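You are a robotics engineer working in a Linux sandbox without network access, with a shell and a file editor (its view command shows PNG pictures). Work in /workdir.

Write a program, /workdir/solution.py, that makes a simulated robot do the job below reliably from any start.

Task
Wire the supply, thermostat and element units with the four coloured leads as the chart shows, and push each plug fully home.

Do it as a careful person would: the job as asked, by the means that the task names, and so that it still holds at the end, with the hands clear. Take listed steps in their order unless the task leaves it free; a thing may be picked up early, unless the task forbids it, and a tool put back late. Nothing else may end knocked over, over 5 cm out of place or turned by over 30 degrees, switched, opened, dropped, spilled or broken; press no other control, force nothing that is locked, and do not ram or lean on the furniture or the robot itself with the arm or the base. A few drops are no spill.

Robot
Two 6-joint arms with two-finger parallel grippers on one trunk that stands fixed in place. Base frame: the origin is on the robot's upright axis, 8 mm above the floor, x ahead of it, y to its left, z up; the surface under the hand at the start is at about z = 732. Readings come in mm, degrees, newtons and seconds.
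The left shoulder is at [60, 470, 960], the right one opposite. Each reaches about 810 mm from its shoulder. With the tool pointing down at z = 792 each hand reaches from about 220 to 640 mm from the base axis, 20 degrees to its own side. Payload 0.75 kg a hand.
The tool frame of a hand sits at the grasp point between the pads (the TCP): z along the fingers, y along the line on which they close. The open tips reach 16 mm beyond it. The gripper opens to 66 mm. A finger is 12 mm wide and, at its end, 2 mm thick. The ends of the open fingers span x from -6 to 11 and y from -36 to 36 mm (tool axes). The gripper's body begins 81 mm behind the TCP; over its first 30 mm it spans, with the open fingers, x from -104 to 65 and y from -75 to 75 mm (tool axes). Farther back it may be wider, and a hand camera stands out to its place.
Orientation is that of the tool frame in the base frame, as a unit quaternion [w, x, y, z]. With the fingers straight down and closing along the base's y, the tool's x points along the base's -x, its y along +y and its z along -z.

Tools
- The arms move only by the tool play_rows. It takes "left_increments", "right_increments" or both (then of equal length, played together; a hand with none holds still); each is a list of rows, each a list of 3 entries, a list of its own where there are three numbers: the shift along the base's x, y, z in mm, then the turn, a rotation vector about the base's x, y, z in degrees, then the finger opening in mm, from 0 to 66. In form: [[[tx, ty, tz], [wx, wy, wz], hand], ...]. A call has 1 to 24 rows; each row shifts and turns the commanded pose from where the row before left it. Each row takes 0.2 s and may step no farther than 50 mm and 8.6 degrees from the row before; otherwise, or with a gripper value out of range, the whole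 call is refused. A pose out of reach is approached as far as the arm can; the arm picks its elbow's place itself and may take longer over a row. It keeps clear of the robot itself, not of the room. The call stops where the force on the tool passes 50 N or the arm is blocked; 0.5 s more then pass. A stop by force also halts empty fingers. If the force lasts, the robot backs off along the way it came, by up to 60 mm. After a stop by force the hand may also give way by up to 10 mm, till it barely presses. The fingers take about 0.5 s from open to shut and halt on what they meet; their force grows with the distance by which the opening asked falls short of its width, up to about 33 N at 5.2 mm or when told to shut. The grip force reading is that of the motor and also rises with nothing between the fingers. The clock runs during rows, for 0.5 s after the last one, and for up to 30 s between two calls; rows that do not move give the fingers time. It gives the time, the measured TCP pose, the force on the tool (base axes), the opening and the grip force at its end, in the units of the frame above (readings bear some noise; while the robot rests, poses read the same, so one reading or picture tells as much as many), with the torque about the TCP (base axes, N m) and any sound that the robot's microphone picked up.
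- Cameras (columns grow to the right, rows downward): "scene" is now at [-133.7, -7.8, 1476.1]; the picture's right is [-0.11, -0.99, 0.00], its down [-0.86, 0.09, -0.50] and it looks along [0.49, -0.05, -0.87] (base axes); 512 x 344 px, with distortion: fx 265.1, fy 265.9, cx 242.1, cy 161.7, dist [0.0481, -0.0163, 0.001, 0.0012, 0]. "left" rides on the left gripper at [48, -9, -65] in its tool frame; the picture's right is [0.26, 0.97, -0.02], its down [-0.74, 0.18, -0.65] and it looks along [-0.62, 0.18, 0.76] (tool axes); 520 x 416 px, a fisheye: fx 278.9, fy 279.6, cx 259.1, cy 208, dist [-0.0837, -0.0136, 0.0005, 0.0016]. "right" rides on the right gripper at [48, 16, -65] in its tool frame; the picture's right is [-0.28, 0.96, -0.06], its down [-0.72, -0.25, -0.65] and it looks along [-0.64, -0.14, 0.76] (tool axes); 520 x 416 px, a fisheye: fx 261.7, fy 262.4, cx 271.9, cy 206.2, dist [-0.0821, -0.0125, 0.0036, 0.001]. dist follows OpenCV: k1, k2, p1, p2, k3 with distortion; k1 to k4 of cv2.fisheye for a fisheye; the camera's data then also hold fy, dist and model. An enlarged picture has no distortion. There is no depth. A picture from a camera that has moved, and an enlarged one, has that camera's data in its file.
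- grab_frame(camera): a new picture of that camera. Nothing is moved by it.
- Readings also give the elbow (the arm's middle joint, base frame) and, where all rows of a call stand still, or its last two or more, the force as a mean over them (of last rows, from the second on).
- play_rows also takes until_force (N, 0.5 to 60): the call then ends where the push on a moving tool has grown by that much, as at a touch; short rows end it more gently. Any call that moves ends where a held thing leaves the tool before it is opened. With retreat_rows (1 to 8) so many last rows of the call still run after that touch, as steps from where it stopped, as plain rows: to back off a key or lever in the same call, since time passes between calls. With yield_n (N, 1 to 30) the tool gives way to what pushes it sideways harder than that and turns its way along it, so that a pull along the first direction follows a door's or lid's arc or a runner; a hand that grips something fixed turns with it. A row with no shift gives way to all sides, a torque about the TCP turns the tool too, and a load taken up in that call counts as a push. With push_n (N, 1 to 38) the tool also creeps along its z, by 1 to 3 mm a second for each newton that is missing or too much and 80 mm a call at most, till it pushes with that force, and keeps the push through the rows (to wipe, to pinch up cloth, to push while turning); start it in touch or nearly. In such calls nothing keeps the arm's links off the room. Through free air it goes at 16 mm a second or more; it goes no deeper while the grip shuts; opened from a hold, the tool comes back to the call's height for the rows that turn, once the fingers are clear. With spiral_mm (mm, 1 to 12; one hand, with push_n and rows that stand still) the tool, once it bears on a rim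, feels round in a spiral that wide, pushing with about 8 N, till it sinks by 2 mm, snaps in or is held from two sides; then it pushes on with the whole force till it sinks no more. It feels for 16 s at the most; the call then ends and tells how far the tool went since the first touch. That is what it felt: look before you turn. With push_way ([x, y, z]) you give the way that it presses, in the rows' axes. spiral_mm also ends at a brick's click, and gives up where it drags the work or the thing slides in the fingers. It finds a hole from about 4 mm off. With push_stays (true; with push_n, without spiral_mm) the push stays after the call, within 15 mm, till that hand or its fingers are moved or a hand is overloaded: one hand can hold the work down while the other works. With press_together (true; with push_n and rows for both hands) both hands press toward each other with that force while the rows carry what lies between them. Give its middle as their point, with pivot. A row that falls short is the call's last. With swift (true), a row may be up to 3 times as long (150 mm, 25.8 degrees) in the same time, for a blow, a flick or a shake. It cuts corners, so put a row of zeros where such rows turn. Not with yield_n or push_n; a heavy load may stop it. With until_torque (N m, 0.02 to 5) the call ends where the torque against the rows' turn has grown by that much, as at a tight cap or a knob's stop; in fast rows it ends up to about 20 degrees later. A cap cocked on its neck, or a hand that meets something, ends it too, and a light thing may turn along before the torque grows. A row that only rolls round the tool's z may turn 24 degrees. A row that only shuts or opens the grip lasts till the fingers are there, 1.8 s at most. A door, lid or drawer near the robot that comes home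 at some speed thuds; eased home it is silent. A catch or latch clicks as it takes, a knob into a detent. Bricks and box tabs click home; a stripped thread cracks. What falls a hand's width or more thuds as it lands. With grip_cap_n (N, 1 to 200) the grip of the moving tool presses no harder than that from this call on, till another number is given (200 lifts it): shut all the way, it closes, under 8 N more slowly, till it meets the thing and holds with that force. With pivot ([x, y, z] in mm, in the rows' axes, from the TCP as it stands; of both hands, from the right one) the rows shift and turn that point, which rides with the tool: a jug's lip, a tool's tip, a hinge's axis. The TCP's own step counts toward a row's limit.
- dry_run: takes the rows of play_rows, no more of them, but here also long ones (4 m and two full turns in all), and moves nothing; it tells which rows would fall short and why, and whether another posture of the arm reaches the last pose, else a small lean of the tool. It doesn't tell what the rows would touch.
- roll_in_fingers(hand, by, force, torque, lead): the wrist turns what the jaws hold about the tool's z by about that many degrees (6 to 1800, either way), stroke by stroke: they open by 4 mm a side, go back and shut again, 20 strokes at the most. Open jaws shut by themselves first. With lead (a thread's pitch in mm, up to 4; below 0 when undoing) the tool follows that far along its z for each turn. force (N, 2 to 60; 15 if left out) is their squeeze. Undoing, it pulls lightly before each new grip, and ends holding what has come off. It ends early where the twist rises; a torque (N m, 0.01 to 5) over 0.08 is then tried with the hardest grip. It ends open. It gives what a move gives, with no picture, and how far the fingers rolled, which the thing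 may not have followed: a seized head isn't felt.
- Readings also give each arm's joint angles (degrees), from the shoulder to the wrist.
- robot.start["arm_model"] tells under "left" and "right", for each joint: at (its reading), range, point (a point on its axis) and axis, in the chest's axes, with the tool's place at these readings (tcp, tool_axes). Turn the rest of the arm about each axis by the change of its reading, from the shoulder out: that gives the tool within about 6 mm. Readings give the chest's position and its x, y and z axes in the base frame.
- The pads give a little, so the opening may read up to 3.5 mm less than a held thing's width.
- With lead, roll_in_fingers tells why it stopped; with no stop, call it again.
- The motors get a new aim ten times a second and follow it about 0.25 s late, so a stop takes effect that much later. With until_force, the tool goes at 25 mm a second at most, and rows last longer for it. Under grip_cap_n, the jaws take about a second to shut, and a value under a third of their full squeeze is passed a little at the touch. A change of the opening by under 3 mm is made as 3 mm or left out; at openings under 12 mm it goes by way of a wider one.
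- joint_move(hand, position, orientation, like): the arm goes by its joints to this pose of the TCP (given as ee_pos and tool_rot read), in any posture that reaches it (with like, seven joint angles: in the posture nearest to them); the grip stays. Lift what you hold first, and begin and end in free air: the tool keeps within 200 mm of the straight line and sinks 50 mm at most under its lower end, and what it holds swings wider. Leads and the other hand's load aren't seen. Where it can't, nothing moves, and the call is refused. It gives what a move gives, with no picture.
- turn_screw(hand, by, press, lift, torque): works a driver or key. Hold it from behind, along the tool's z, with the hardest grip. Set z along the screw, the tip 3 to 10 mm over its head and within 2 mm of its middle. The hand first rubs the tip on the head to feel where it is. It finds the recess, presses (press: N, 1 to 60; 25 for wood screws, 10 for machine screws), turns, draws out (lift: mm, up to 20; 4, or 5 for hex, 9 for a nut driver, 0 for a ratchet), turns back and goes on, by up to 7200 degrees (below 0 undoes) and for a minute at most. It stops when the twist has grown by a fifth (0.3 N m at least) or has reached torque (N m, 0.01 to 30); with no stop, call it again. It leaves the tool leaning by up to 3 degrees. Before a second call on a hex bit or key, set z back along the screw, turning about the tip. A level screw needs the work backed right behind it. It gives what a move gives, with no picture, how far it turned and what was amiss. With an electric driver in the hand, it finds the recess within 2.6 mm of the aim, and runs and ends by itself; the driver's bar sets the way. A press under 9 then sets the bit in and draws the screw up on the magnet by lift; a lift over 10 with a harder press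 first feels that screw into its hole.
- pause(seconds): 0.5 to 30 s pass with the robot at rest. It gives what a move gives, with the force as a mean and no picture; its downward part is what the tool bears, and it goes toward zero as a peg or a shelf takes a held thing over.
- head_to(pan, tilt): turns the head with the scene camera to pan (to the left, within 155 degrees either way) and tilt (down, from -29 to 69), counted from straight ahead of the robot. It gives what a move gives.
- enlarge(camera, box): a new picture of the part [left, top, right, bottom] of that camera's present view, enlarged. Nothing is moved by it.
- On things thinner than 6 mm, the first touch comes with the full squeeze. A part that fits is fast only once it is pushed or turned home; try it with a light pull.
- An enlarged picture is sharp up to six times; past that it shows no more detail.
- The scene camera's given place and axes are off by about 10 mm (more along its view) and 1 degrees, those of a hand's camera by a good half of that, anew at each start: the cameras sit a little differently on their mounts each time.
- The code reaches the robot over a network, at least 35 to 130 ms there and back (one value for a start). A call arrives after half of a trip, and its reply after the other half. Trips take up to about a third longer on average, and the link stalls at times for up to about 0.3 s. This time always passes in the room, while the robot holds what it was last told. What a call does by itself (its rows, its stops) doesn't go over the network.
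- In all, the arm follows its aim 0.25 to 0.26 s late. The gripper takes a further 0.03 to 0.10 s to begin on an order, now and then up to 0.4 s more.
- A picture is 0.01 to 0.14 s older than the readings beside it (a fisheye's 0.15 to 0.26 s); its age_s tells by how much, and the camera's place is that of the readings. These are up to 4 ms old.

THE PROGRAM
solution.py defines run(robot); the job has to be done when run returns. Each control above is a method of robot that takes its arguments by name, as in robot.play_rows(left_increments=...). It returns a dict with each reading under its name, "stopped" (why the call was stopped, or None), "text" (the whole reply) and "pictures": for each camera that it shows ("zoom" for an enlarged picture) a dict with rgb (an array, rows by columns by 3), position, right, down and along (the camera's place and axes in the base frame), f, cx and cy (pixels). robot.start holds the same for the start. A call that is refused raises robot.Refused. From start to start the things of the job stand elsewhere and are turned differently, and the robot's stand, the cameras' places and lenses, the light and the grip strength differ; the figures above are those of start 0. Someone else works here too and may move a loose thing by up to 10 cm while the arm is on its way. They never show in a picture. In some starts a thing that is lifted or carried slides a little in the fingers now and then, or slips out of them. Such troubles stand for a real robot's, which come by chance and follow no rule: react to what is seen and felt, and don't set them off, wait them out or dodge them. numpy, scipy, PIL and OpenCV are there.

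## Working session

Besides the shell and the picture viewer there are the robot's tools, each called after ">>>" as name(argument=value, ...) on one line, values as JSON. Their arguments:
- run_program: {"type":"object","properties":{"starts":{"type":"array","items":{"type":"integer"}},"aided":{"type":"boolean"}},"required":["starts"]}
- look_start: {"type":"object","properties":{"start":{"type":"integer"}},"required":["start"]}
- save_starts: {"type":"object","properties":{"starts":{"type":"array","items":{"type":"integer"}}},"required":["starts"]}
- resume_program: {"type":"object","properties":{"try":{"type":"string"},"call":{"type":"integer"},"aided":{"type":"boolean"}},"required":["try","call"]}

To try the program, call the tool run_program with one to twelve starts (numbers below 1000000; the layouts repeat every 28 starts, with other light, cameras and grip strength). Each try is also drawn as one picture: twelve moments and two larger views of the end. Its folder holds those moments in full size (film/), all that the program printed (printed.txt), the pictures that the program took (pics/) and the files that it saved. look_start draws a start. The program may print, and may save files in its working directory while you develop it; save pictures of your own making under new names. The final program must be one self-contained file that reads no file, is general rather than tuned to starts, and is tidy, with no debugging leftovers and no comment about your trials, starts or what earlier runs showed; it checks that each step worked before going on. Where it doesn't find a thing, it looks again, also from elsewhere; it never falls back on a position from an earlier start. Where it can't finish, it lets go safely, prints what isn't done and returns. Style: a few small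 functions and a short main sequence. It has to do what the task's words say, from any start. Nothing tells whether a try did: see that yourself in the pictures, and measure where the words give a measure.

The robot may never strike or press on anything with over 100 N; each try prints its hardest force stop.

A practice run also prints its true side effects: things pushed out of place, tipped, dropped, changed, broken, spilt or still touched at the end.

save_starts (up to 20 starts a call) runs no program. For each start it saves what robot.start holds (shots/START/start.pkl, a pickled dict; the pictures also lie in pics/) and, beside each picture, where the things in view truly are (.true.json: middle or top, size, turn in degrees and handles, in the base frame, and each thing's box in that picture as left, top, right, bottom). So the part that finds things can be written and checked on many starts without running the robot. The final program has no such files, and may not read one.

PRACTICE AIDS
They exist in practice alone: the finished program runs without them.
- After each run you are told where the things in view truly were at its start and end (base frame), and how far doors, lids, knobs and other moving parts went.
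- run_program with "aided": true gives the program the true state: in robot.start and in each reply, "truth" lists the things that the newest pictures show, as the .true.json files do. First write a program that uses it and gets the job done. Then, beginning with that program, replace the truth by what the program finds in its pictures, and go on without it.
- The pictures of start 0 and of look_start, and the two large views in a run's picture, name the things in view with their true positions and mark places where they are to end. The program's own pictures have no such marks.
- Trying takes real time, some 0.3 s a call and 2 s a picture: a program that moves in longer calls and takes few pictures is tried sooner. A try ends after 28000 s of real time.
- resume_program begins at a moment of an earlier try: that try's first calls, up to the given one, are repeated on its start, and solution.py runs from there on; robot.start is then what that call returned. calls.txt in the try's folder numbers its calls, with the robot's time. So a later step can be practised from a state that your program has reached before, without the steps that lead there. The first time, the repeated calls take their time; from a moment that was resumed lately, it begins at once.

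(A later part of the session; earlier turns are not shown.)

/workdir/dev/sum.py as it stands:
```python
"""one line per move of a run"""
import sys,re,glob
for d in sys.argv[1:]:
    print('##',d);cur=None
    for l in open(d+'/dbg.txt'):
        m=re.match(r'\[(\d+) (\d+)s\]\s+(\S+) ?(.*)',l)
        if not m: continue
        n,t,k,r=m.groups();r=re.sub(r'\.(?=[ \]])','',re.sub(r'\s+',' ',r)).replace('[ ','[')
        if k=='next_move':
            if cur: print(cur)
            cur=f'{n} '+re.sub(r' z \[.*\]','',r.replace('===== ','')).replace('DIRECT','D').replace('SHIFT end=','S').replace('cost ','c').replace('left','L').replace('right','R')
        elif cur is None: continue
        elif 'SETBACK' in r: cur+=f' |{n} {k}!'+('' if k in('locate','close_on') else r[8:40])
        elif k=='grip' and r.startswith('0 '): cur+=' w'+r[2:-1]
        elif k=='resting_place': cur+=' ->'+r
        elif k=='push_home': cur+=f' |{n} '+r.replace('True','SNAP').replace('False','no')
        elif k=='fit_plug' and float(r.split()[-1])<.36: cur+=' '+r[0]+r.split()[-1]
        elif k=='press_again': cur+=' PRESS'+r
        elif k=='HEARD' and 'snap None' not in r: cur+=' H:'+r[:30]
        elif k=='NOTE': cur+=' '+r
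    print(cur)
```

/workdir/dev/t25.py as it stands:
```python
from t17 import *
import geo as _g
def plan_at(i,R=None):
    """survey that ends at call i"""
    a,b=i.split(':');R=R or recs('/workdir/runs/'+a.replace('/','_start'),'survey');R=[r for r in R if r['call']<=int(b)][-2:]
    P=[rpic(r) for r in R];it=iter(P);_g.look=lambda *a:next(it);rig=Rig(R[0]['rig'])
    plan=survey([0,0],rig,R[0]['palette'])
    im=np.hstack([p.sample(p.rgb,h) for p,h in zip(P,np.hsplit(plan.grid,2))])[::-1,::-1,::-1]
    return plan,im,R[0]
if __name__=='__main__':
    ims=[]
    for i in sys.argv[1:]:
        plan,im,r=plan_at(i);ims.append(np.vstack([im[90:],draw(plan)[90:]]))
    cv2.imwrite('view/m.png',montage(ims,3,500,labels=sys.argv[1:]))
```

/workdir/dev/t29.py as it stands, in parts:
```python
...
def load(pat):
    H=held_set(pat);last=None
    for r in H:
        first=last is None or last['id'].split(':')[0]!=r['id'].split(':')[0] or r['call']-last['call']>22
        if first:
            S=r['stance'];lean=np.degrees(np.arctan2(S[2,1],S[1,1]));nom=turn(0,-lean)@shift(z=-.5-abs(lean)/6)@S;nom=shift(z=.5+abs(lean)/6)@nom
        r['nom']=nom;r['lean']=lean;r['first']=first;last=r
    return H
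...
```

>>> run_program(starts=[66,70,72,57,69,71,67,75,80,83,73,56])

```text
start 66: the program ran to its end; ended at 632 s after 551 calls; force stops 0; side effects: none; picture: runs/041_start66/film.png
truly, at the start (base frame, mm): blue lead middle [252.0, 125.0, 741.0]; blue plug middle [304.0, 321.0, 745.0], turned -46.0 degrees; blue plug middle [270.0, -103.0, 745.0], turned -57.0 degrees; red lead middle [332.0, 101.0, 742.0]; red plug middle [383.0, 256.0, 745.0], turned -98.0 degrees; red plug middle [326.0, -61.0, 745.0], turned 22.0 degrees; green lead middle [406.0, 86.0, 743.0]; green plug middle [221.0, 224.0, 748.0], turned 119.0 degrees; green plug middle [505.0, -127.0, 745.0], turned -176.0 degrees; brown lead middle [459.0, 0.0, 741.0]; brown plug middle [401.0, 180.0, 745.0], turned -80.0 degrees; brown plug middle [404.0, -159.0, 745.0], turned -86.0 degrees
truly, at the end (base frame, mm): blue lead middle [411.0, 79.0, 760.0]; blue plug middle [507.0, 241.0, 783.0], turned 40.0 degrees; blue plug middle [505.0, -89.0, 783.0], turned -100.0 degrees; red lead middle [414.0, 11.0, 769.0]; red plug middle [506.0, 51.0, 783.0], turned 120.0 degrees; red plug middle [505.0, -44.0, 783.0], turned -172.0 degrees; green lead middle [409.0, 35.0, 759.0]; green plug middle [507.0, 196.0, 783.0], turned -90.0 degrees; green plug middle [504.0, -133.0, 783.0], turned -91.0 degrees; brown lead middle [457.0, 220.0, 757.0]; brown plug middle [508.0, 286.0, 783.0], turned -88.0 degrees; brown plug middle [506.0, 101.0, 783.0], turned 90.0 degrees
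All eight plugs are home.

start 70: the program ran to its end; ended at 498 s after 473 calls; force stops 0; side effects: none; picture: runs/041_start70/film.png
truly, at the start (base frame, mm): blue lead middle [278.0, 1.0, 735.0]; blue plug middle [260.0, 241.0, 738.0], turned -48.0 degrees; blue plug middle [253.0, -230.0, 738.0], turned -33.0 degrees; red lead middle [308.0, 4.0, 736.0]; red plug middle [296.0, 166.0, 738.0], turned -12.0 degrees; red plug middle [270.0, -153.0, 739.0], turned -116.0 degrees; green lead middle [444.0, -31.0, 735.0]; green plug middle [348.0, 193.0, 738.0], turned 176.0 degrees; green plug middle [503.0, -265.0, 738.0], turned -41.0 degrees; brown lead middle [422.0, 75.0, 735.0]; brown plug middle [403.0, 267.0, 738.0], turned -157.0 degrees; brown plug middle [404.0, -117.0, 738.0], turned -101.0 degrees; wiring chart middle [712.0, 93.0, 859.0], turned -80.0 degrees
truly, at the end (base frame, mm): blue lead middle [400.0, -18.0, 753.0]; blue plug middle [487.0, 153.0, 774.0], turned 18.0 degrees; blue plug middle [506.0, -176.0, 774.0], turned 153.0 degrees; red lead middle [412.0, -87.0, 757.0]; red plug middle [498.0, -35.0, 774.0], turned -88.0 degrees; red plug middle [503.0, -135.0, 774.0], turned -119.0 degrees; green lead middle [405.0, -61.0, 749.0]; green plug middle [489.0, 111.0, 774.0], turned -39.0 degrees; green plug middle [508.0, -218.0, 774.0], turned 112.0 degrees; brown lead middle [396.0, 94.0, 751.0]; brown plug middle [485.0, 195.0, 774.0], turned -61.0 degrees; brown plug middle [495.0, 11.0, 774.0], turned -138.0 degrees; burnt heating element middle [629.0, 571.0, 972.0], turned -87.0 degrees
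All eight plugs are home.

start 72: the program ran to its end; ended at 566 s after 543 calls; force stops 0; side effects: none; picture: runs/041_start72/film.png
truly, at the start (base frame, mm): blue lead middle [253.0, 46.0, 736.0]; blue plug middle [289.0, 259.0, 740.0], turned 19.0 degrees; blue plug middle [216.0, -181.0, 740.0], turned -150.0 degrees; red lead middle [340.0, 12.0, 736.0]; red plug middle [350.0, 177.0, 740.0], turned -162.0 degrees; red plug middle [333.0, -153.0, 740.0], turned 178.0 degrees; green lead middle [400.0, -31.0, 736.0]; green plug middle [374.0, 202.0, 740.0], turned -113.0 degrees; green plug middle [412.0, -265.0, 740.0], turned 70.0 degrees; brown lead middle [455.0, -83.0, 736.0]; brown plug middle [474.0, 111.0, 740.0], turned -5.0 degrees; brown plug middle [436.0, -276.0, 740.0], turned -91.0 degrees
truly, at the end (base frame, mm): blue lead middle [438.0, -74.0, 774.0]; blue plug middle [510.0, 113.0, 776.0], turned 68.0 degrees; blue plug middle [471.0, -214.0, 776.0], turned 51.0 degrees; red lead middle [391.0, -110.0, 763.0]; red plug middle [487.0, -74.0, 776.0], turned -67.0 degrees; red plug middle [476.0, -172.0, 776.0], turned 106.0 degrees; green lead middle [390.0, -85.0, 753.0]; green plug middle [505.0, 71.0, 776.0], turned -23.0 degrees; green plug middle [465.0, -257.0, 776.0], turned 95.0 degrees; brown lead middle [411.0, 84.0, 753.0]; brown plug middle [515.0, 156.0, 776.0], turned 24.0 degrees; brown plug middle [493.0, -27.0, 776.0], turned -97.0 degrees
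All eight plugs are home.

start 57: the program ran to its end; ended at 1007 s after 904 calls; force stops 0; side effects: none; picture: runs/041_start57/film.png
truly, at the start (base frame, mm): blue lead middle [228.0, -90.0, 744.0]; blue plug middle [218.0, 133.0, 748.0], turned -61.0 degrees; blue plug middle [248.0, -327.0, 748.0], turned -129.0 degrees; red lead middle [276.0, 18.0, 745.0]; red plug middle [300.0, 169.0, 748.0], turned -122.0 degrees; red plug middle [329.0, -133.0, 748.0], turned -168.0 degrees; green lead middle [453.0, 2.0, 745.0]; green plug middle [475.0, 239.0, 748.0], turned -119.0 degrees; green plug middle [434.0, -220.0, 748.0], turned -49.0 degrees; brown lead middle [405.0, -153.0, 744.0]; brown plug middle [448.0, 37.0, 748.0], turned -97.0 degrees; brown plug middle [362.0, -343.0, 748.0], turned -95.0 degrees; wiring chart middle [729.0, -156.0, 867.0], turned -86.0 degrees
truly, at the end (base frame, mm): blue lead middle [436.0, -18.0, 777.0]; blue plug middle [493.0, 111.0, 783.0], turned 88.0 degrees; blue plug middle [479.0, -218.0, 783.0], turned 88.0 degrees; red lead middle [393.0, -125.0, 768.0]; red plug middle [485.0, -77.0, 783.0], turned 18.0 degrees; red plug middle [480.0, -177.0, 783.0], turned -169.0 degrees; green lead middle [388.0, -89.0, 758.0]; green plug middle [491.0, 69.0, 783.0], turned 41.0 degrees; green plug middle [477.0, -260.0, 783.0], turned 91.0 degrees; brown lead middle [408.0, 84.0, 764.0]; brown plug middle [495.0, 153.0, 783.0], turned 2.0 degrees; brown plug middle [487.0, -30.0, 783.0], turned 87.0 degrees; burnt heating element middle [676.0, 513.0, 986.0], turned -92.0 degrees
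Trying again: the fingers did not close on what they should.
Trying again: the fingers did not close on what they should.
Trying again: the fingers did not close on what they should.
All eight plugs are home.

start 69: the program ran to its end; ended at 953 s after 779 calls; force stops 0; side effects: none; picture: runs/041_start69/film.png
truly, at the start (base frame, mm): blue lead middle [298.0, -7.0, 746.0]; blue plug middle [232.0, 198.0, 750.0], turned -102.0 degrees; blue plug middle [234.0, -233.0, 750.0], turned -124.0 degrees; red lead middle [461.0, 35.0, 749.0]; red plug middle [504.0, 190.0, 750.0], turned 179.0 degrees; red plug middle [400.0, -95.0, 752.0], turned -42.0 degrees; green lead middle [364.0, 52.0, 746.0]; green plug middle [358.0, 297.0, 750.0], turned -21.0 degrees; green plug middle [369.0, -193.0, 750.0], turned -86.0 degrees; brown lead middle [475.0, -59.0, 747.0]; brown plug middle [402.0, 117.0, 750.0], turned -102.0 degrees; brown plug middle [490.0, -249.0, 750.0], turned -21.0 degrees; wiring chart middle [737.0, 36.0, 880.0], turned -91.0 degrees
truly, at the end (base frame, mm): blue lead middle [412.0, -1.0, 764.0]; blue plug middle [506.0, 166.0, 785.0], turned -115.0 degrees; blue plug middle [511.0, -163.0, 785.0], turned -148.0 degrees; red lead middle [427.0, -70.0, 774.0]; red plug middle [509.0, -22.0, 785.0], turned -89.0 degrees; red plug middle [510.0, -121.0, 785.0], turned -113.0 degrees; green lead middle [413.0, -42.0, 761.0]; green plug middle [506.0, 124.0, 785.0], turned -70.0 degrees; green plug middle [512.0, -206.0, 785.0], turned 121.0 degrees; brown lead middle [411.0, 109.0, 768.0]; brown plug middle [504.0, 209.0, 785.0], turned 89.0 degrees; brown plug middle [508.0, 25.0, 785.0], turned 94.0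 degrees
Trying again: stopped in row 7 (left hand): the arm was blocked; the commanded pose is now the measured one.
All eight plugs are home.

start 71: the program ran to its end; ended at 606 s after 519 calls; force stops 0; side effects: none; picture: runs/041_start71/film.png
truly, at the start (base frame, mm): blue lead middle [271.0, 32.0, 747.0]; blue plug middle [239.0, 258.0, 751.0], turned -48.0 degrees; blue plug middle [203.0, -174.0, 751.0], turned -99.0 degrees; red lead middle [361.0, 95.0, 747.0]; red plug middle [321.0, 249.0, 751.0], turned -112.0 degrees; red plug middle [318.0, -59.0, 751.0], turned -131.0 degrees; green lead middle [411.0, 49.0, 747.0]; green plug middle [443.0, 283.0, 751.0], turned -64.0 degrees; green plug middle [416.0, -193.0, 751.0], turned -92.0 degrees; brown lead middle [465.0, 7.0, 747.0]; brown plug middle [453.0, 180.0, 751.0], turned -71.0 degrees; brown plug middle [436.0, -147.0, 751.0], turned -72.0 degrees
truly, at the end (base frame, mm): blue lead middle [420.0, 21.0, 782.0]; blue plug middle [480.0, 204.0, 788.0], turned -86.0 degrees; blue plug middle [475.0, -126.0, 788.0], turned -110.0 degrees; red lead middle [385.0, -31.0, 773.0]; red plug middle [477.0, 14.0, 788.0], turned -87.0 degrees; red plug middle [476.0, -82.0, 788.0], turned 90.0 degrees; green lead middle [380.0, -4.0, 763.0]; green plug middle [479.0, 159.0, 788.0], turned -64.0 degrees; green plug middle [475.0, -171.0, 788.0], turned 94.0 degrees; brown lead middle [389.0, 141.0, 772.0]; brown plug middle [480.0, 248.0, 788.0], turned -144.0 degrees; brown plug middle [477.0, 64.0, 788.0], turned 44.0 degrees
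All eight plugs are home.

start 67: the program ran to its end; ended at 718 s after 716 calls; force stops 0; side effects: none; picture: runs/041_start67/film.png
truly, at the start (base frame, mm): blue lead middle [299.0, 15.0, 736.0]; blue plug middle [194.0, 214.0, 740.0], turned -7.0 degrees; blue plug middle [316.0, -218.0, 740.0], turned -93.0 degrees; red lead middle [344.0, -5.0, 736.0]; red plug middle [317.0, 150.0, 740.0], turned -45.0 degrees; red plug middle [276.0, -131.0, 740.0], turned -145.0 degrees; green lead middle [402.0, 30.0, 737.0]; green plug middle [354.0, 258.0, 740.0], turned 89.0 degrees; green plug middle [506.0, -166.0, 740.0], turned 27.0 degrees; brown lead middle [396.0, 117.0, 737.0]; brown plug middle [321.0, 292.0, 740.0], turned -45.0 degrees; brown plug middle [416.0, -61.0, 740.0], turned -103.0 degrees
truly, at the end (base frame, mm): blue lead middle [435.0, 39.0, 757.0]; blue plug middle [485.0, 189.0, 776.0], turned -70.0 degrees; blue plug middle [512.0, -140.0, 776.0], turned 107.0 degrees; red lead middle [433.0, -58.0, 771.0]; red plug middle [502.0, 0.0, 776.0], turned -85.0 degrees; red plug middle [510.0, -97.0, 776.0], turned -85.0 degrees; green lead middle [422.0, -41.0, 752.0]; green plug middle [489.0, 145.0, 776.0], turned 77.0 degrees; green plug middle [516.0, -183.0, 776.0], turned -158.0 degrees; brown lead middle [399.0, 134.0, 752.0]; brown plug middle [481.0, 231.0, 776.0], turned 49.0 degrees; brown plug middle [498.0, 48.0, 776.0], turned -121.0 degrees
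All eight plugs are home.

start 75: the program ran to its end; ended at 622 s after 583 calls; force stops 0; side effects: none; picture: runs/041_start75/film.png
truly, at the start (base frame, mm): blue lead middle [251.0, -7.0, 738.0]; blue plug middle [333.0, 207.0, 742.0], turned -94.0 degrees; blue plug middle [300.0, -224.0, 742.0], turned -82.0 degrees; red lead middle [428.0, 61.0, 739.0]; red plug middle [363.0, 194.0, 742.0], turned 40.0 degrees; red plug middle [358.0, -50.0, 742.0], turned 134.0 degrees; green lead middle [491.0, -21.0, 738.0]; green plug middle [514.0, 220.0, 742.0], turned -112.0 degrees; green plug middle [447.0, -257.0, 742.0], turned 39.0 degrees; brown lead middle [452.0, 52.0, 738.0]; brown plug middle [420.0, 227.0, 742.0], turned 7.0 degrees; brown plug middle [403.0, -134.0, 742.0], turned -179.0 degrees
truly, at the end (base frame, mm): blue lead middle [434.0, -43.0, 753.0]; blue plug middle [524.0, 126.0, 778.0], turned 67.0 degrees; blue plug middle [536.0, -204.0, 777.0], turned 145.0 degrees; red lead middle [461.0, -131.0, 761.0]; red plug middle [531.0, -62.0, 778.0], turned -90.0 degrees; red plug middle [535.0, -162.0, 778.0], turned 48.0 degrees; green lead middle [474.0, -61.0, 764.0]; green plug middle [526.0, 83.0, 778.0], turned 56.0 degrees; green plug middle [538.0, -246.0, 778.0], turned 104.0 degrees; brown lead middle [431.0, 66.0, 755.0]; brown plug middle [522.0, 168.0, 778.0], turned 65.0 degrees; brown plug middle [529.0, -16.0, 777.0], turned -89.0 degrees
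All eight plugs are home.

start 80: the program ran to its end; ended at 625 s after 553 calls; force stops 0; side effects: none; picture: runs/041_start80/film.png
truly, at the start (base frame, mm): blue lead middle [258.0, 122.0, 741.0]; blue plug middle [292.0, 350.0, 745.0], turned -24.0 degrees; blue plug middle [298.0, -114.0, 745.0], turned 87.0 degrees; red lead middle [354.0, 183.0, 743.0]; red plug middle [431.0, 327.0, 745.0], turned -35.0 degrees; red plug middle [308.0, 36.0, 746.0], turned -99.0 degrees; green lead middle [371.0, 49.0, 742.0]; green plug middle [323.0, 282.0, 745.0], turned -87.0 degrees; green plug middle [334.0, -160.0, 745.0], turned -85.0 degrees; brown lead middle [467.0, 130.0, 741.0]; brown plug middle [527.0, 315.0, 745.0], turned -117.0 degrees; brown plug middle [429.0, -61.0, 745.0], turned -173.0 degrees; wiring chart middle [791.0, 126.0, 865.0], turned -95.0 degrees
truly, at the end (base frame, mm): blue lead middle [407.0, 47.0, 763.0]; blue plug middle [514.0, 204.0, 781.0], turned 164.0 degrees; blue plug middle [491.0, -125.0, 781.0], turned 83.0 degrees; red lead middle [417.0, -53.0, 769.0]; red plug middle [501.0, 16.0, 781.0], turned -94.0 degrees; red plug middle [494.0, -82.0, 781.0], turned 88.0 degrees; green lead middle [404.0, 2.0, 757.0]; green plug middle [511.0, 162.0, 781.0], turned -133.0 degrees; green plug middle [487.0, -167.0, 781.0], turned 96.0 degrees; brown lead middle [415.0, 161.0, 758.0]; brown plug middle [517.0, 247.0, 781.0], turned 52.0 degrees; brown plug middle [504.0, 63.0, 781.0], turned -89.0 degrees
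All eight plugs are home.

start 83: the program ran to its end; ended at 737 s after 639 calls; force stops 1, the hardest at 50 N; side effects: none; picture: runs/041_start83/film.png
truly, at the start (base frame, mm): blue lead middle [355.0, 29.0, 736.0]; blue plug middle [384.0, 270.0, 740.0], turned -67.0 degrees; blue plug middle [313.0, -210.0, 740.0], turned -53.0 degrees; red lead middle [447.0, 122.0, 737.0]; red plug middle [524.0, 249.0, 740.0], turned -105.0 degrees; red plug middle [465.0, -35.0, 740.0], turned -74.0 degrees; green lead middle [498.0, -11.0, 736.0]; green plug middle [538.0, 224.0, 740.0], turned -60.0 degrees; green plug middle [441.0, -239.0, 740.0], turned -59.0 degrees; brown lead middle [400.0, -48.0, 736.0]; brown plug middle [481.0, 123.0, 740.0], turned -141.0 degrees; brown plug middle [377.0, -223.0, 740.0], turned -34.0 degrees
truly, at the end (base frame, mm): blue lead middle [422.0, -32.0, 763.0]; blue plug middle [536.0, 136.0, 777.0], turned 23.0 degrees; blue plug middle [501.0, -192.0, 777.0], turned -96.0 degrees; red lead middle [429.0, -69.0, 766.0]; red plug middle [516.0, -52.0, 777.0], turned 31.0 degrees; red plug middle [505.0, -148.0, 777.0], turned -144.0 degrees; green lead middle [430.0, -57.0, 759.0]; green plug middle [531.0, 93.0, 777.0], turned -94.0 degrees; green plug middle [496.0, -235.0, 777.0], turned 92.0 degrees; brown lead middle [435.0, 100.0, 756.0]; brown plug middle [540.0, 180.0, 777.0], turned -47.0 degrees; brown plug middle [521.0, -3.0, 777.0], turned 88.0 degrees
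Trying again: the fingers did not close on what they should.
Trying again: stopped in row 13 (left hand): the force on the tool passed its limit at 50 N (the readings are from after the stop); the commanded pose is now the measured one.
All eight plugs are home.

start 73: the program ran to its end; ended at 546 s after 512 calls; force stops 0; side effects: none; picture: runs/041_start73/film.png
truly, at the start (base frame, mm): blue lead middle [299.0, -50.0, 748.0]; blue plug middle [265.0, 178.0, 752.0], turned -149.0 degrees; blue plug middle [307.0, -280.0, 752.0], turned -5.0 degrees; red lead middle [342.0, 4.0, 748.0]; red plug middle [333.0, 168.0, 752.0], turned -8.0 degrees; red plug middle [318.0, -158.0, 752.0], turned 34.0 degrees; green lead middle [454.0, -31.0, 748.0]; green plug middle [437.0, 207.0, 752.0], turned -25.0 degrees; green plug middle [506.0, -269.0, 752.0], turned -29.0 degrees; brown lead middle [456.0, -168.0, 749.0]; brown plug middle [508.0, 17.0, 752.0], turned -118.0 degrees; brown plug middle [444.0, -363.0, 752.0], turned 108.0 degrees
truly, at the end (base frame, mm): blue lead middle [434.0, -89.0, 767.0]; blue plug middle [523.0, 81.0, 788.0], turned -20.0 degrees; blue plug middle [537.0, -248.0, 788.0], turned 105.0 degrees; red lead middle [441.0, -156.0, 776.0]; red plug middle [530.0, -107.0, 788.0], turned -158.0 degrees; red plug middle [534.0, -205.0, 788.0], turned 144.0 degrees; green lead middle [436.0, -132.0, 763.0]; green plug middle [525.0, 39.0, 788.0], turned -82.0 degrees; green plug middle [539.0, -291.0, 788.0], turned 95.0 degrees; brown lead middle [430.0, 29.0, 766.0]; brown plug middle [522.0, 124.0, 788.0], turned 12.0 degrees; brown plug middle [529.0, -59.0, 788.0], turned -87.0 degrees; burnt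 heating element middle [673.0, 498.0, 986.0], turned -88.0 degrees
Looking again: the left arm fell short.
All eight plugs are home.

start 56: the program ran to its end; ended at 712 s after 645 calls; force stops 0; side effects: none; picture: runs/041_start56/film.png
truly, at the start (base frame, mm): blue lead middle [294.0, 119.0, 735.0]; blue plug middle [252.0, 345.0, 739.0], turned -64.0 degrees; blue plug middle [244.0, -114.0, 739.0], turned -121.0 degrees; red lead middle [438.0, 186.0, 736.0]; red plug middle [434.0, 350.0, 739.0], turned -44.0 degrees; red plug middle [478.0, 28.0, 739.0], turned -144.0 degrees; green lead middle [354.0, 30.0, 735.0]; green plug middle [362.0, 262.0, 739.0], turned -61.0 degrees; green plug middle [291.0, -188.0, 739.0], turned -70.0 degrees; brown lead middle [415.0, -74.0, 737.0]; brown plug middle [394.0, 92.0, 739.0], turned -74.0 degrees; brown plug middle [538.0, -222.0, 739.0], turned -32.0 degrees; wiring chart middle [731.0, 56.0, 866.0], turned -85.0 degrees
truly, at the end (base frame, mm): blue lead middle [445.0, 46.0, 772.0]; blue plug middle [493.0, 227.0, 777.0], turned 90.0 degrees; blue plug middle [513.0, -102.0, 777.0], turned 93.0 degrees; red lead middle [420.0, -13.0, 752.0]; red plug middle [505.0, 38.0, 777.0], turned -44.0 degrees; red plug middle [511.0, -58.0, 777.0], turned 95.0 degrees; green lead middle [412.0, 9.0, 751.0]; green plug middle [496.0, 183.0, 777.0], turned 71.0 degrees; green plug middle [516.0, -147.0, 777.0], turned 155.0 degrees; brown lead middle [400.0, 169.0, 754.0]; brown plug middle [491.0, 272.0, 777.0], turned 41.0 degrees; brown plug middle [502.0, 87.0, 777.0], turned 144.0 degrees
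All eight plugs are home.
```

```bash
cd /workdir; rm -rf /tmp/src_v4; cp -r src /tmp/src_v4; python3 dev/sum.py runs/041_start{57,69,83,67,56} | sed 's/SNAP \[[^]]*\]/SNAP/' | cut -c1-260; head -3 runs/041_start73/dbg.txt | cut -c1-200
```

```text
## runs/041_start57
79 green 2 L S38 [479 197 746 98] c233 w2.3 ->[398 161 746 58]
100 green 7 R D [421 -234 746 -80] c411 w12.9 w12.9 |142 SNAP
150 green 2 L S0 [426 154 746 105] c216 w12.0 ->[394 94 746 88]
172 green 2 L D [404 122 746 60] c0 w12.0 |203 SNAP
212 brown 0 R S0 [440 34 746 80] c208 w12.2 ->[394 94 746 58]
236 brown 0 L D [394 93 746 60] c458 w12.0 |268 SNAP
277 brown 3 L S206? [370 45 746 -96] c262 w1.8 ->[417 173 746 -98]
300 brown 3 L D [405 -22 746 -95] c16 w12.0 |335 SNAP
345 red 5 R D [323 -122 746 -65] c557 w12.2 |382 SNAP
392 red 4 R D [302 42 746 90] c0 w12.0 |425 SNAP
435 blue 6 R S38 [249 -281 746 -90] c856 w2.5 ->[320 -265 746 -92]
459 blue 6 R D [307 -300 746 -125] c610 w12.7 |487 no [-13.62 2.6 -0.6 ] |512 SNAP
522 blue 1 R S38? [252 -189 746 176] c187 w1.4
550 blue 1 L S50? [243 -109 746 -136] c209 w2.1 s0.35
574 blue 1 L D [394 -60 746 -95] c40 w12.2 |602 no [-14.04 -12.21 -3.1 ] |617 no [-16.12 -12.44 -5.24] |632 no [-15.14 -12.3 -2.88] |647 no [-14.88 -12.52 -4.3 ] ->[308 -63 746 -92]
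663 blue 1 L D [309 -42 746 -60] c0 w17.0 w17.2 w15.6 w16.3
711 blue 1 L D [311 -44 746 -60] c110 w17.0 w17.5 w16.1 w16.3
759 blue 1 L D [316 -44 746 -50] c220 w17.0 w17.2 w15.4 w16.1
807 blue 1 L S38 [293 -15 746 -72] c221 w1.8 ->[288 -64 746 -92]
831 blue 1 L D [297 -93 746 -80] c0 w12.2 H:None stopped in row 1 (left ha |874 no [2 -0.61 -0.63] w14.3 |896 SNAP PRESS1
## runs/041_start69
79 red 4 L S74 [485 101 748 73] c234 w2.4 ->[329 115 748 20]
100 brown 0 L D [379 124 748 90] c369 w12.0 |134 SNAP
142 brown 3 L S170 [368 85 748 -97] c244 w2.4 ->[428 235 748 -96] H:None stopped in row 7 (left ha
168 brown 3 L S122 [393 172 748 -84] c245 w1.9 ->[408 215 748 -82]
190 brown 3 L S110 [391 194 748 -77] c264 w1.9 ->[388 235 748 -72]
212 brown 3 L S110 [360 220 748 -75] c289 w3.4 ->[388 255 748 -74]
234 brown 3 L S170 [393 294 748 -156] c390 w2.6 ->[388 255 748 -69]
256 brown 3 L S230 [397 272 748 180] c429 w2.6 ->[388 255 748 -71]
278 brown 3 L D [484 49 748 -45] c24 w12.0 |310 SNAP
319 green 7 R D [365 -148 748 -95] c506 w12.0 |351 SNAP
361 green 2 L S62? [381 166 748 91] c185 w2.6 ->[349 55 748 79]
385 green 2 L S50 [357 69 748 70] c204 w2.9 ->[404 72 748 60]
409 green 2 L D [429 116 748 50] c0 w12.0 |435 no [-14.51 -1.98 -1.99] |456 SNAP s0.35
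466 red 5 L S218? [460 235 748 -6] c275 w1.0 ->[368 255 748 -59]
490 red 5 L S74 [441 128 748 -58] c228 w0.0 ->[310 -26 748 31]
513 red 5 L S0 [460 57 748 -85] c252 w12.2 ->[430 -25 748 -30]
537 red 5 R D [423 -32 748 -10] c437 w12.0 |569 SNAP
579 red 4 R D [351 84 748 85] c8 w17.0 w17.3 w12.2 |631 SNAP
641 blue 1 L S38 [263 169 748 138] c806 w2.9 ->[321 216 748 150]
666 blue 6 R D [245 -175 748 -110] c623 w12.0 |700 SNAP
710 blue 1 L D [294 210 748 100] c0 w12.0 |737 no [-13.9 -0.51 -0.14] |751 no [-14.06 -0.72 -1.82] |771 SNAP
## runs/041_start83
81 green 7 R S0 [447 -232 735 -125] c180 w12.4 ->[408 -178 735 -66]
102 green 2 L S134 [513 102 735 70] c257 w0.0 ->[374 67 735 45]
123 green 2 L S122 [520 116 735 63] c293 w2.2 ->[376 87 735 41]
144 green 7 R D [411 -224 735 -65] c413 w12.4 |177 SNAP
185 green 2 L D [463 154 735 55] c0 w12.6 |219 SNAP
228 brown 0 L D [479 114 735 75] c425 w0.0
248 red 5 L S0 [461 -27 735 -70] c528 w12.6 ->[436 -100 735 -66]
271 red 5 R D [435 -101 735 -75] c381 w12.4 |304 SNAP
313 red 4 R D [458 100 735 60] c85 w12.4 |349 SNAP
359 brown 0 L D [483 120 735 65] c530 w12.4 |392 SNAP
402 brown 3 L D [373 -109 735 -90] c64 w12.6 H:None stopped in row 13 (left h |415 carry!stopped in row 13 (left hand): t
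425 brown 3 L S86 [366 -6 735 -76] c202 w3.1 ->[382 147 735 -86]
449 brown 3 L D [396 92 735 -35] c16 w12.6 |481 SNAP
491 blue 6 R D [365 -46 735 -95] c600 w12.6 |527 SNAP
537 blue 1 R S999 [526 -102 735 -6] c366 w0.0
597 blue 1 L D [458 -73 735 -50] c16 w12.4 |631 SNAP
## runs/041_start67
79 green 7 R S38 [484 -124 744 -24] c169 w2.1 ->[414 -183 744 -25]
100 green 7 R D [442 -209 744 -45] c461 w12.3 |135 SNAP
143 green 2 L D [362 188 744 90] c8 w12.3 |182 SNAP
191 brown 0 L D [322 289 744 100] c520 w12.3 |227 SNAP
236 brown 3 L D [420 -59 744 -70] c48 w12.3 |274 SNAP
284 blue 6 R D [320 -208 744 -90] c604 w12.3 |317 SNAP
327 blue 1 L S38? [252 117 744 142] c171 w2.0 ->[373 196 744 -159]
351 blue 1 L D [304 199 744 155] c115 w12.5 l0.34 |380 no [-15.43 -1.43 -1.48] |394 no [-15.3 -1.84 -1.73] |408 no [-16.07 -1.7 1.18] |422 no [-14.94 0.06 -0.38] |436 no [-12.93 0.01 -3.29] |450 no [-14.19 -0.28 -2.77] |464 no [-15.07 -2.62 -1.28] |478 no [-15
569 red 4 L D [344 173 744 105] c678 w12.5 |596 no [-16.08 -1.19 -1.36] |610 no [-15.39 -1.43 -1.58] |632 SNAP
642 red 5 R D [380 -221 744 -130] c16 w12.3 |669 no [-14.31 1.28 -3.19] |684 no [-13.52 2.6 -1.98] |708 SNAP
## runs/041_start56
75 brown 3 R S0 [534 -218 739 -50] c191 w12.7 ->[447 -202 739 -56]
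96 red 5 L D [475 35 739 -65] c412 w12.7 |123 no [-14.35 -0.79 -0.41] |137 no [-16.18 -1.36 -0.39] |151 no [-14.26 -0.77 0.37] |174 SNAP
182 red 4 L D [414 184 739 85] c8 w12.7 |208 no [-16.59 -0.61 -0.44] |222 no [-15.58 -0.21 -0.37] |236 no [-15.38 0.04 0.39] |263 SNAP
272 brown 0 L D [392 96 739 25] c433 w12.7 |308 SNAP
318 brown 3 L S98 [374 35 739 -84] c233 w2.1 ->[324 171 739 -72]
342 brown 3 L D [338 87 739 -45] c6 w12.7 |380 SNAP
390 green 7 R D [291 -185 739 -110] c554 w12.7 |427 SNAP
437 green 2 L D [365 245 739 85] c0 w12.7 |464 no [-15.25 -0.6 -0.5 ] |486 SNAP
496 blue 1 L D [257 336 739 120] c662 w12.7 |532 SNAP
542 blue 6 L S38? [256 198 739 -169] c187 w1.6
570 blue 6 R D [291 184 739 105] c23 w12.7 |597 no [-12.7 0.89 0.05] |612 no [-13.6 0.42 -1.33] |637 SNAP
[25 20s] calibrate SETBACK the left arm fell short
[98 96s] calibrate [540.42 -79.45 788.19   2.83 165.4    0.96] [ 2.51  0.17  7.49  0.02 -0.38  0.42] [ 1.67 -0.3  -0.25 -3.01  1.82  0.81 -1.42 -7.46  4.57 -0.21  0.22  0.36] [ 1.48  0.    0.06 -2.85 
[101 96s] learn_palette ('red', 1.04, 9) ('brown', 0.58, 29) ('green', 0.6, 113) ('blue', 0.86, -142)
```

```bash
cd /workdir && python3 - <<'E'
import pickle
st,c=pickle.load(open('runs/041_start73/calls.pkl','rb'));print(c[24][2]['text'][:420], c[24][2]['left_joint angles'])
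E
python3 dev/t25.py 041/69:79 041/69:142 041/69:168 041/69:212 041/83:402 041/57:574
```

```text
time_s: 20.5
left_ee_pos: [419.5, 10.6, 953.2]
left_tool_rot: [0.268, -0.31, 0.91, 0.066]
left_ft_force: [-3.5, 9.0, -0.3]
left_moment: [-0.27, -0.01, -0.14]
left_width: 66.0
left_gripper_force: 0.0
left_joint angles: [62.4, 60.8, 0.0, 16.0, -32.9, 103.8, 92.1]
left_elbow: [195.0, 211.9, 1054.0]
left hand out of reach, approached as far as the arm can: row 5 (row 5: the arm is stretched; short by 20.0 mm and 3.0 degr [62.4, 60.8, 0.0, 16.0, -32.9, 103.8, 92.1]
```

View /workdir/view/m.png

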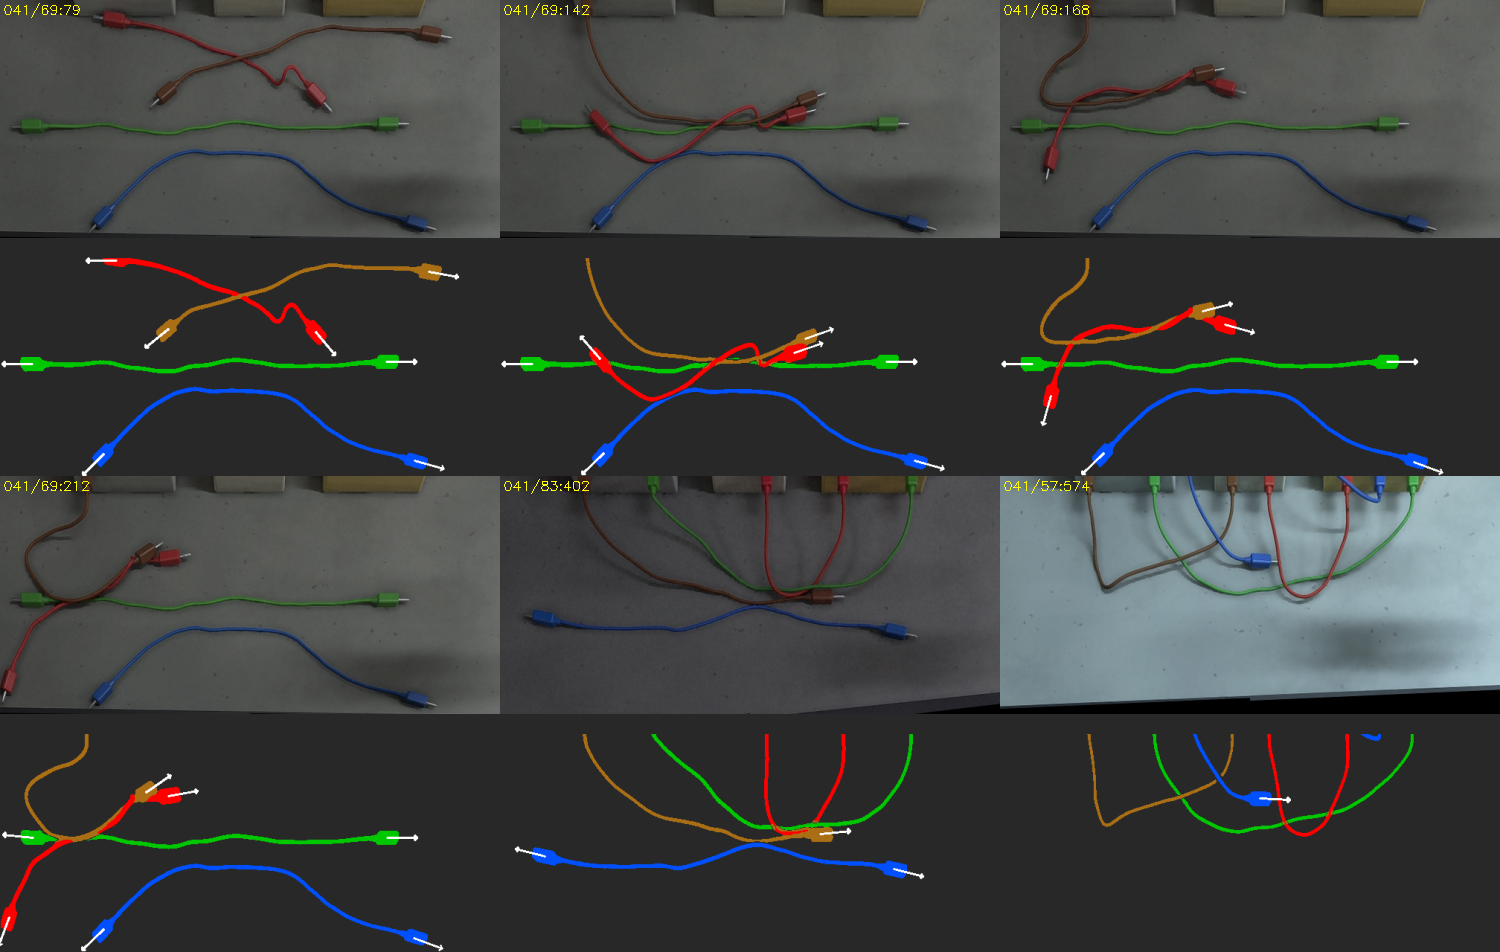

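```bash
cd /workdir
python3 dev/t25.py 041/57:522 041/57:550 041/57:663; python3 dev/sum.py runs/041_start67 | grep "^351"; sed -n '/^\[351 /,/^\[470 /p' runs/041_start67/dbg.txt | grep -E "fit_plug|close_on" | cut -c1-100
```

```text
351 blue 1 L D [304 199 744 155] c115 w12.5 l0.34 |380 no [-15.43 -1.43 -1.48] |394 no [-15.3 -1.84 -1.73] |408 no [-16.07 -1.7 1.18] |422 no [-14.94 0.06 -0.38] |436 no [-12.93 0.01 -3.29] |450 no [-14.19 -0.28 -2.77] |464 no [-15.07 -2.62 -1.28] |478 no [-15.18 -2.68 0 ] |492 no [-15.18 -0.91 0.79] |506 no [-14.98 -0.48 0.43] |520 no [-14.79 1.63 -1.57] |534 no [-12.55 0.38 -3.36] |559 SNAP [1.22 -0.17 -1.43]
[355 382s] fit_plug left [ 2.91  2.21 -0.19  0.37  7.42 -5.72] 0.54
[363 390s] close_on [ 2.22 -0.61 -0.38  0.4  -0.09  0.04] 13.02
[369 402s] fit_plug left [ 3.02  0.38 -0.43 -0.43  7.56  0.62] 0.34
[383 414s] fit_plug left [-0.23  0.71 -0.39 -0.34 -0.25  0.73] 0.39
[397 426s] fit_plug left [-0.46  0.76  0.08 -0.06  0.55  0.74] 0.38
[411 437s] fit_plug left [ 0.34  0.71  0.2  -0.61 -0.14  0.8 ] 0.39
[425 449s] fit_plug left [ 0.05  0.61 -0.06 -0.33 -0.22  0.78] 0.38
[439 460s] fit_plug left [-0.11  0.71 -0.04 -0.36  0.44  0.9 ] 0.39
[453 472s] fit_plug left [-0.09  0.62 -0.29 -0.55 -0.32  0.86] 0.39
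[467 484s] fit_plug left [ 0.12  0.67  0.49 -0.45  0.11  0.79] 0.39
```

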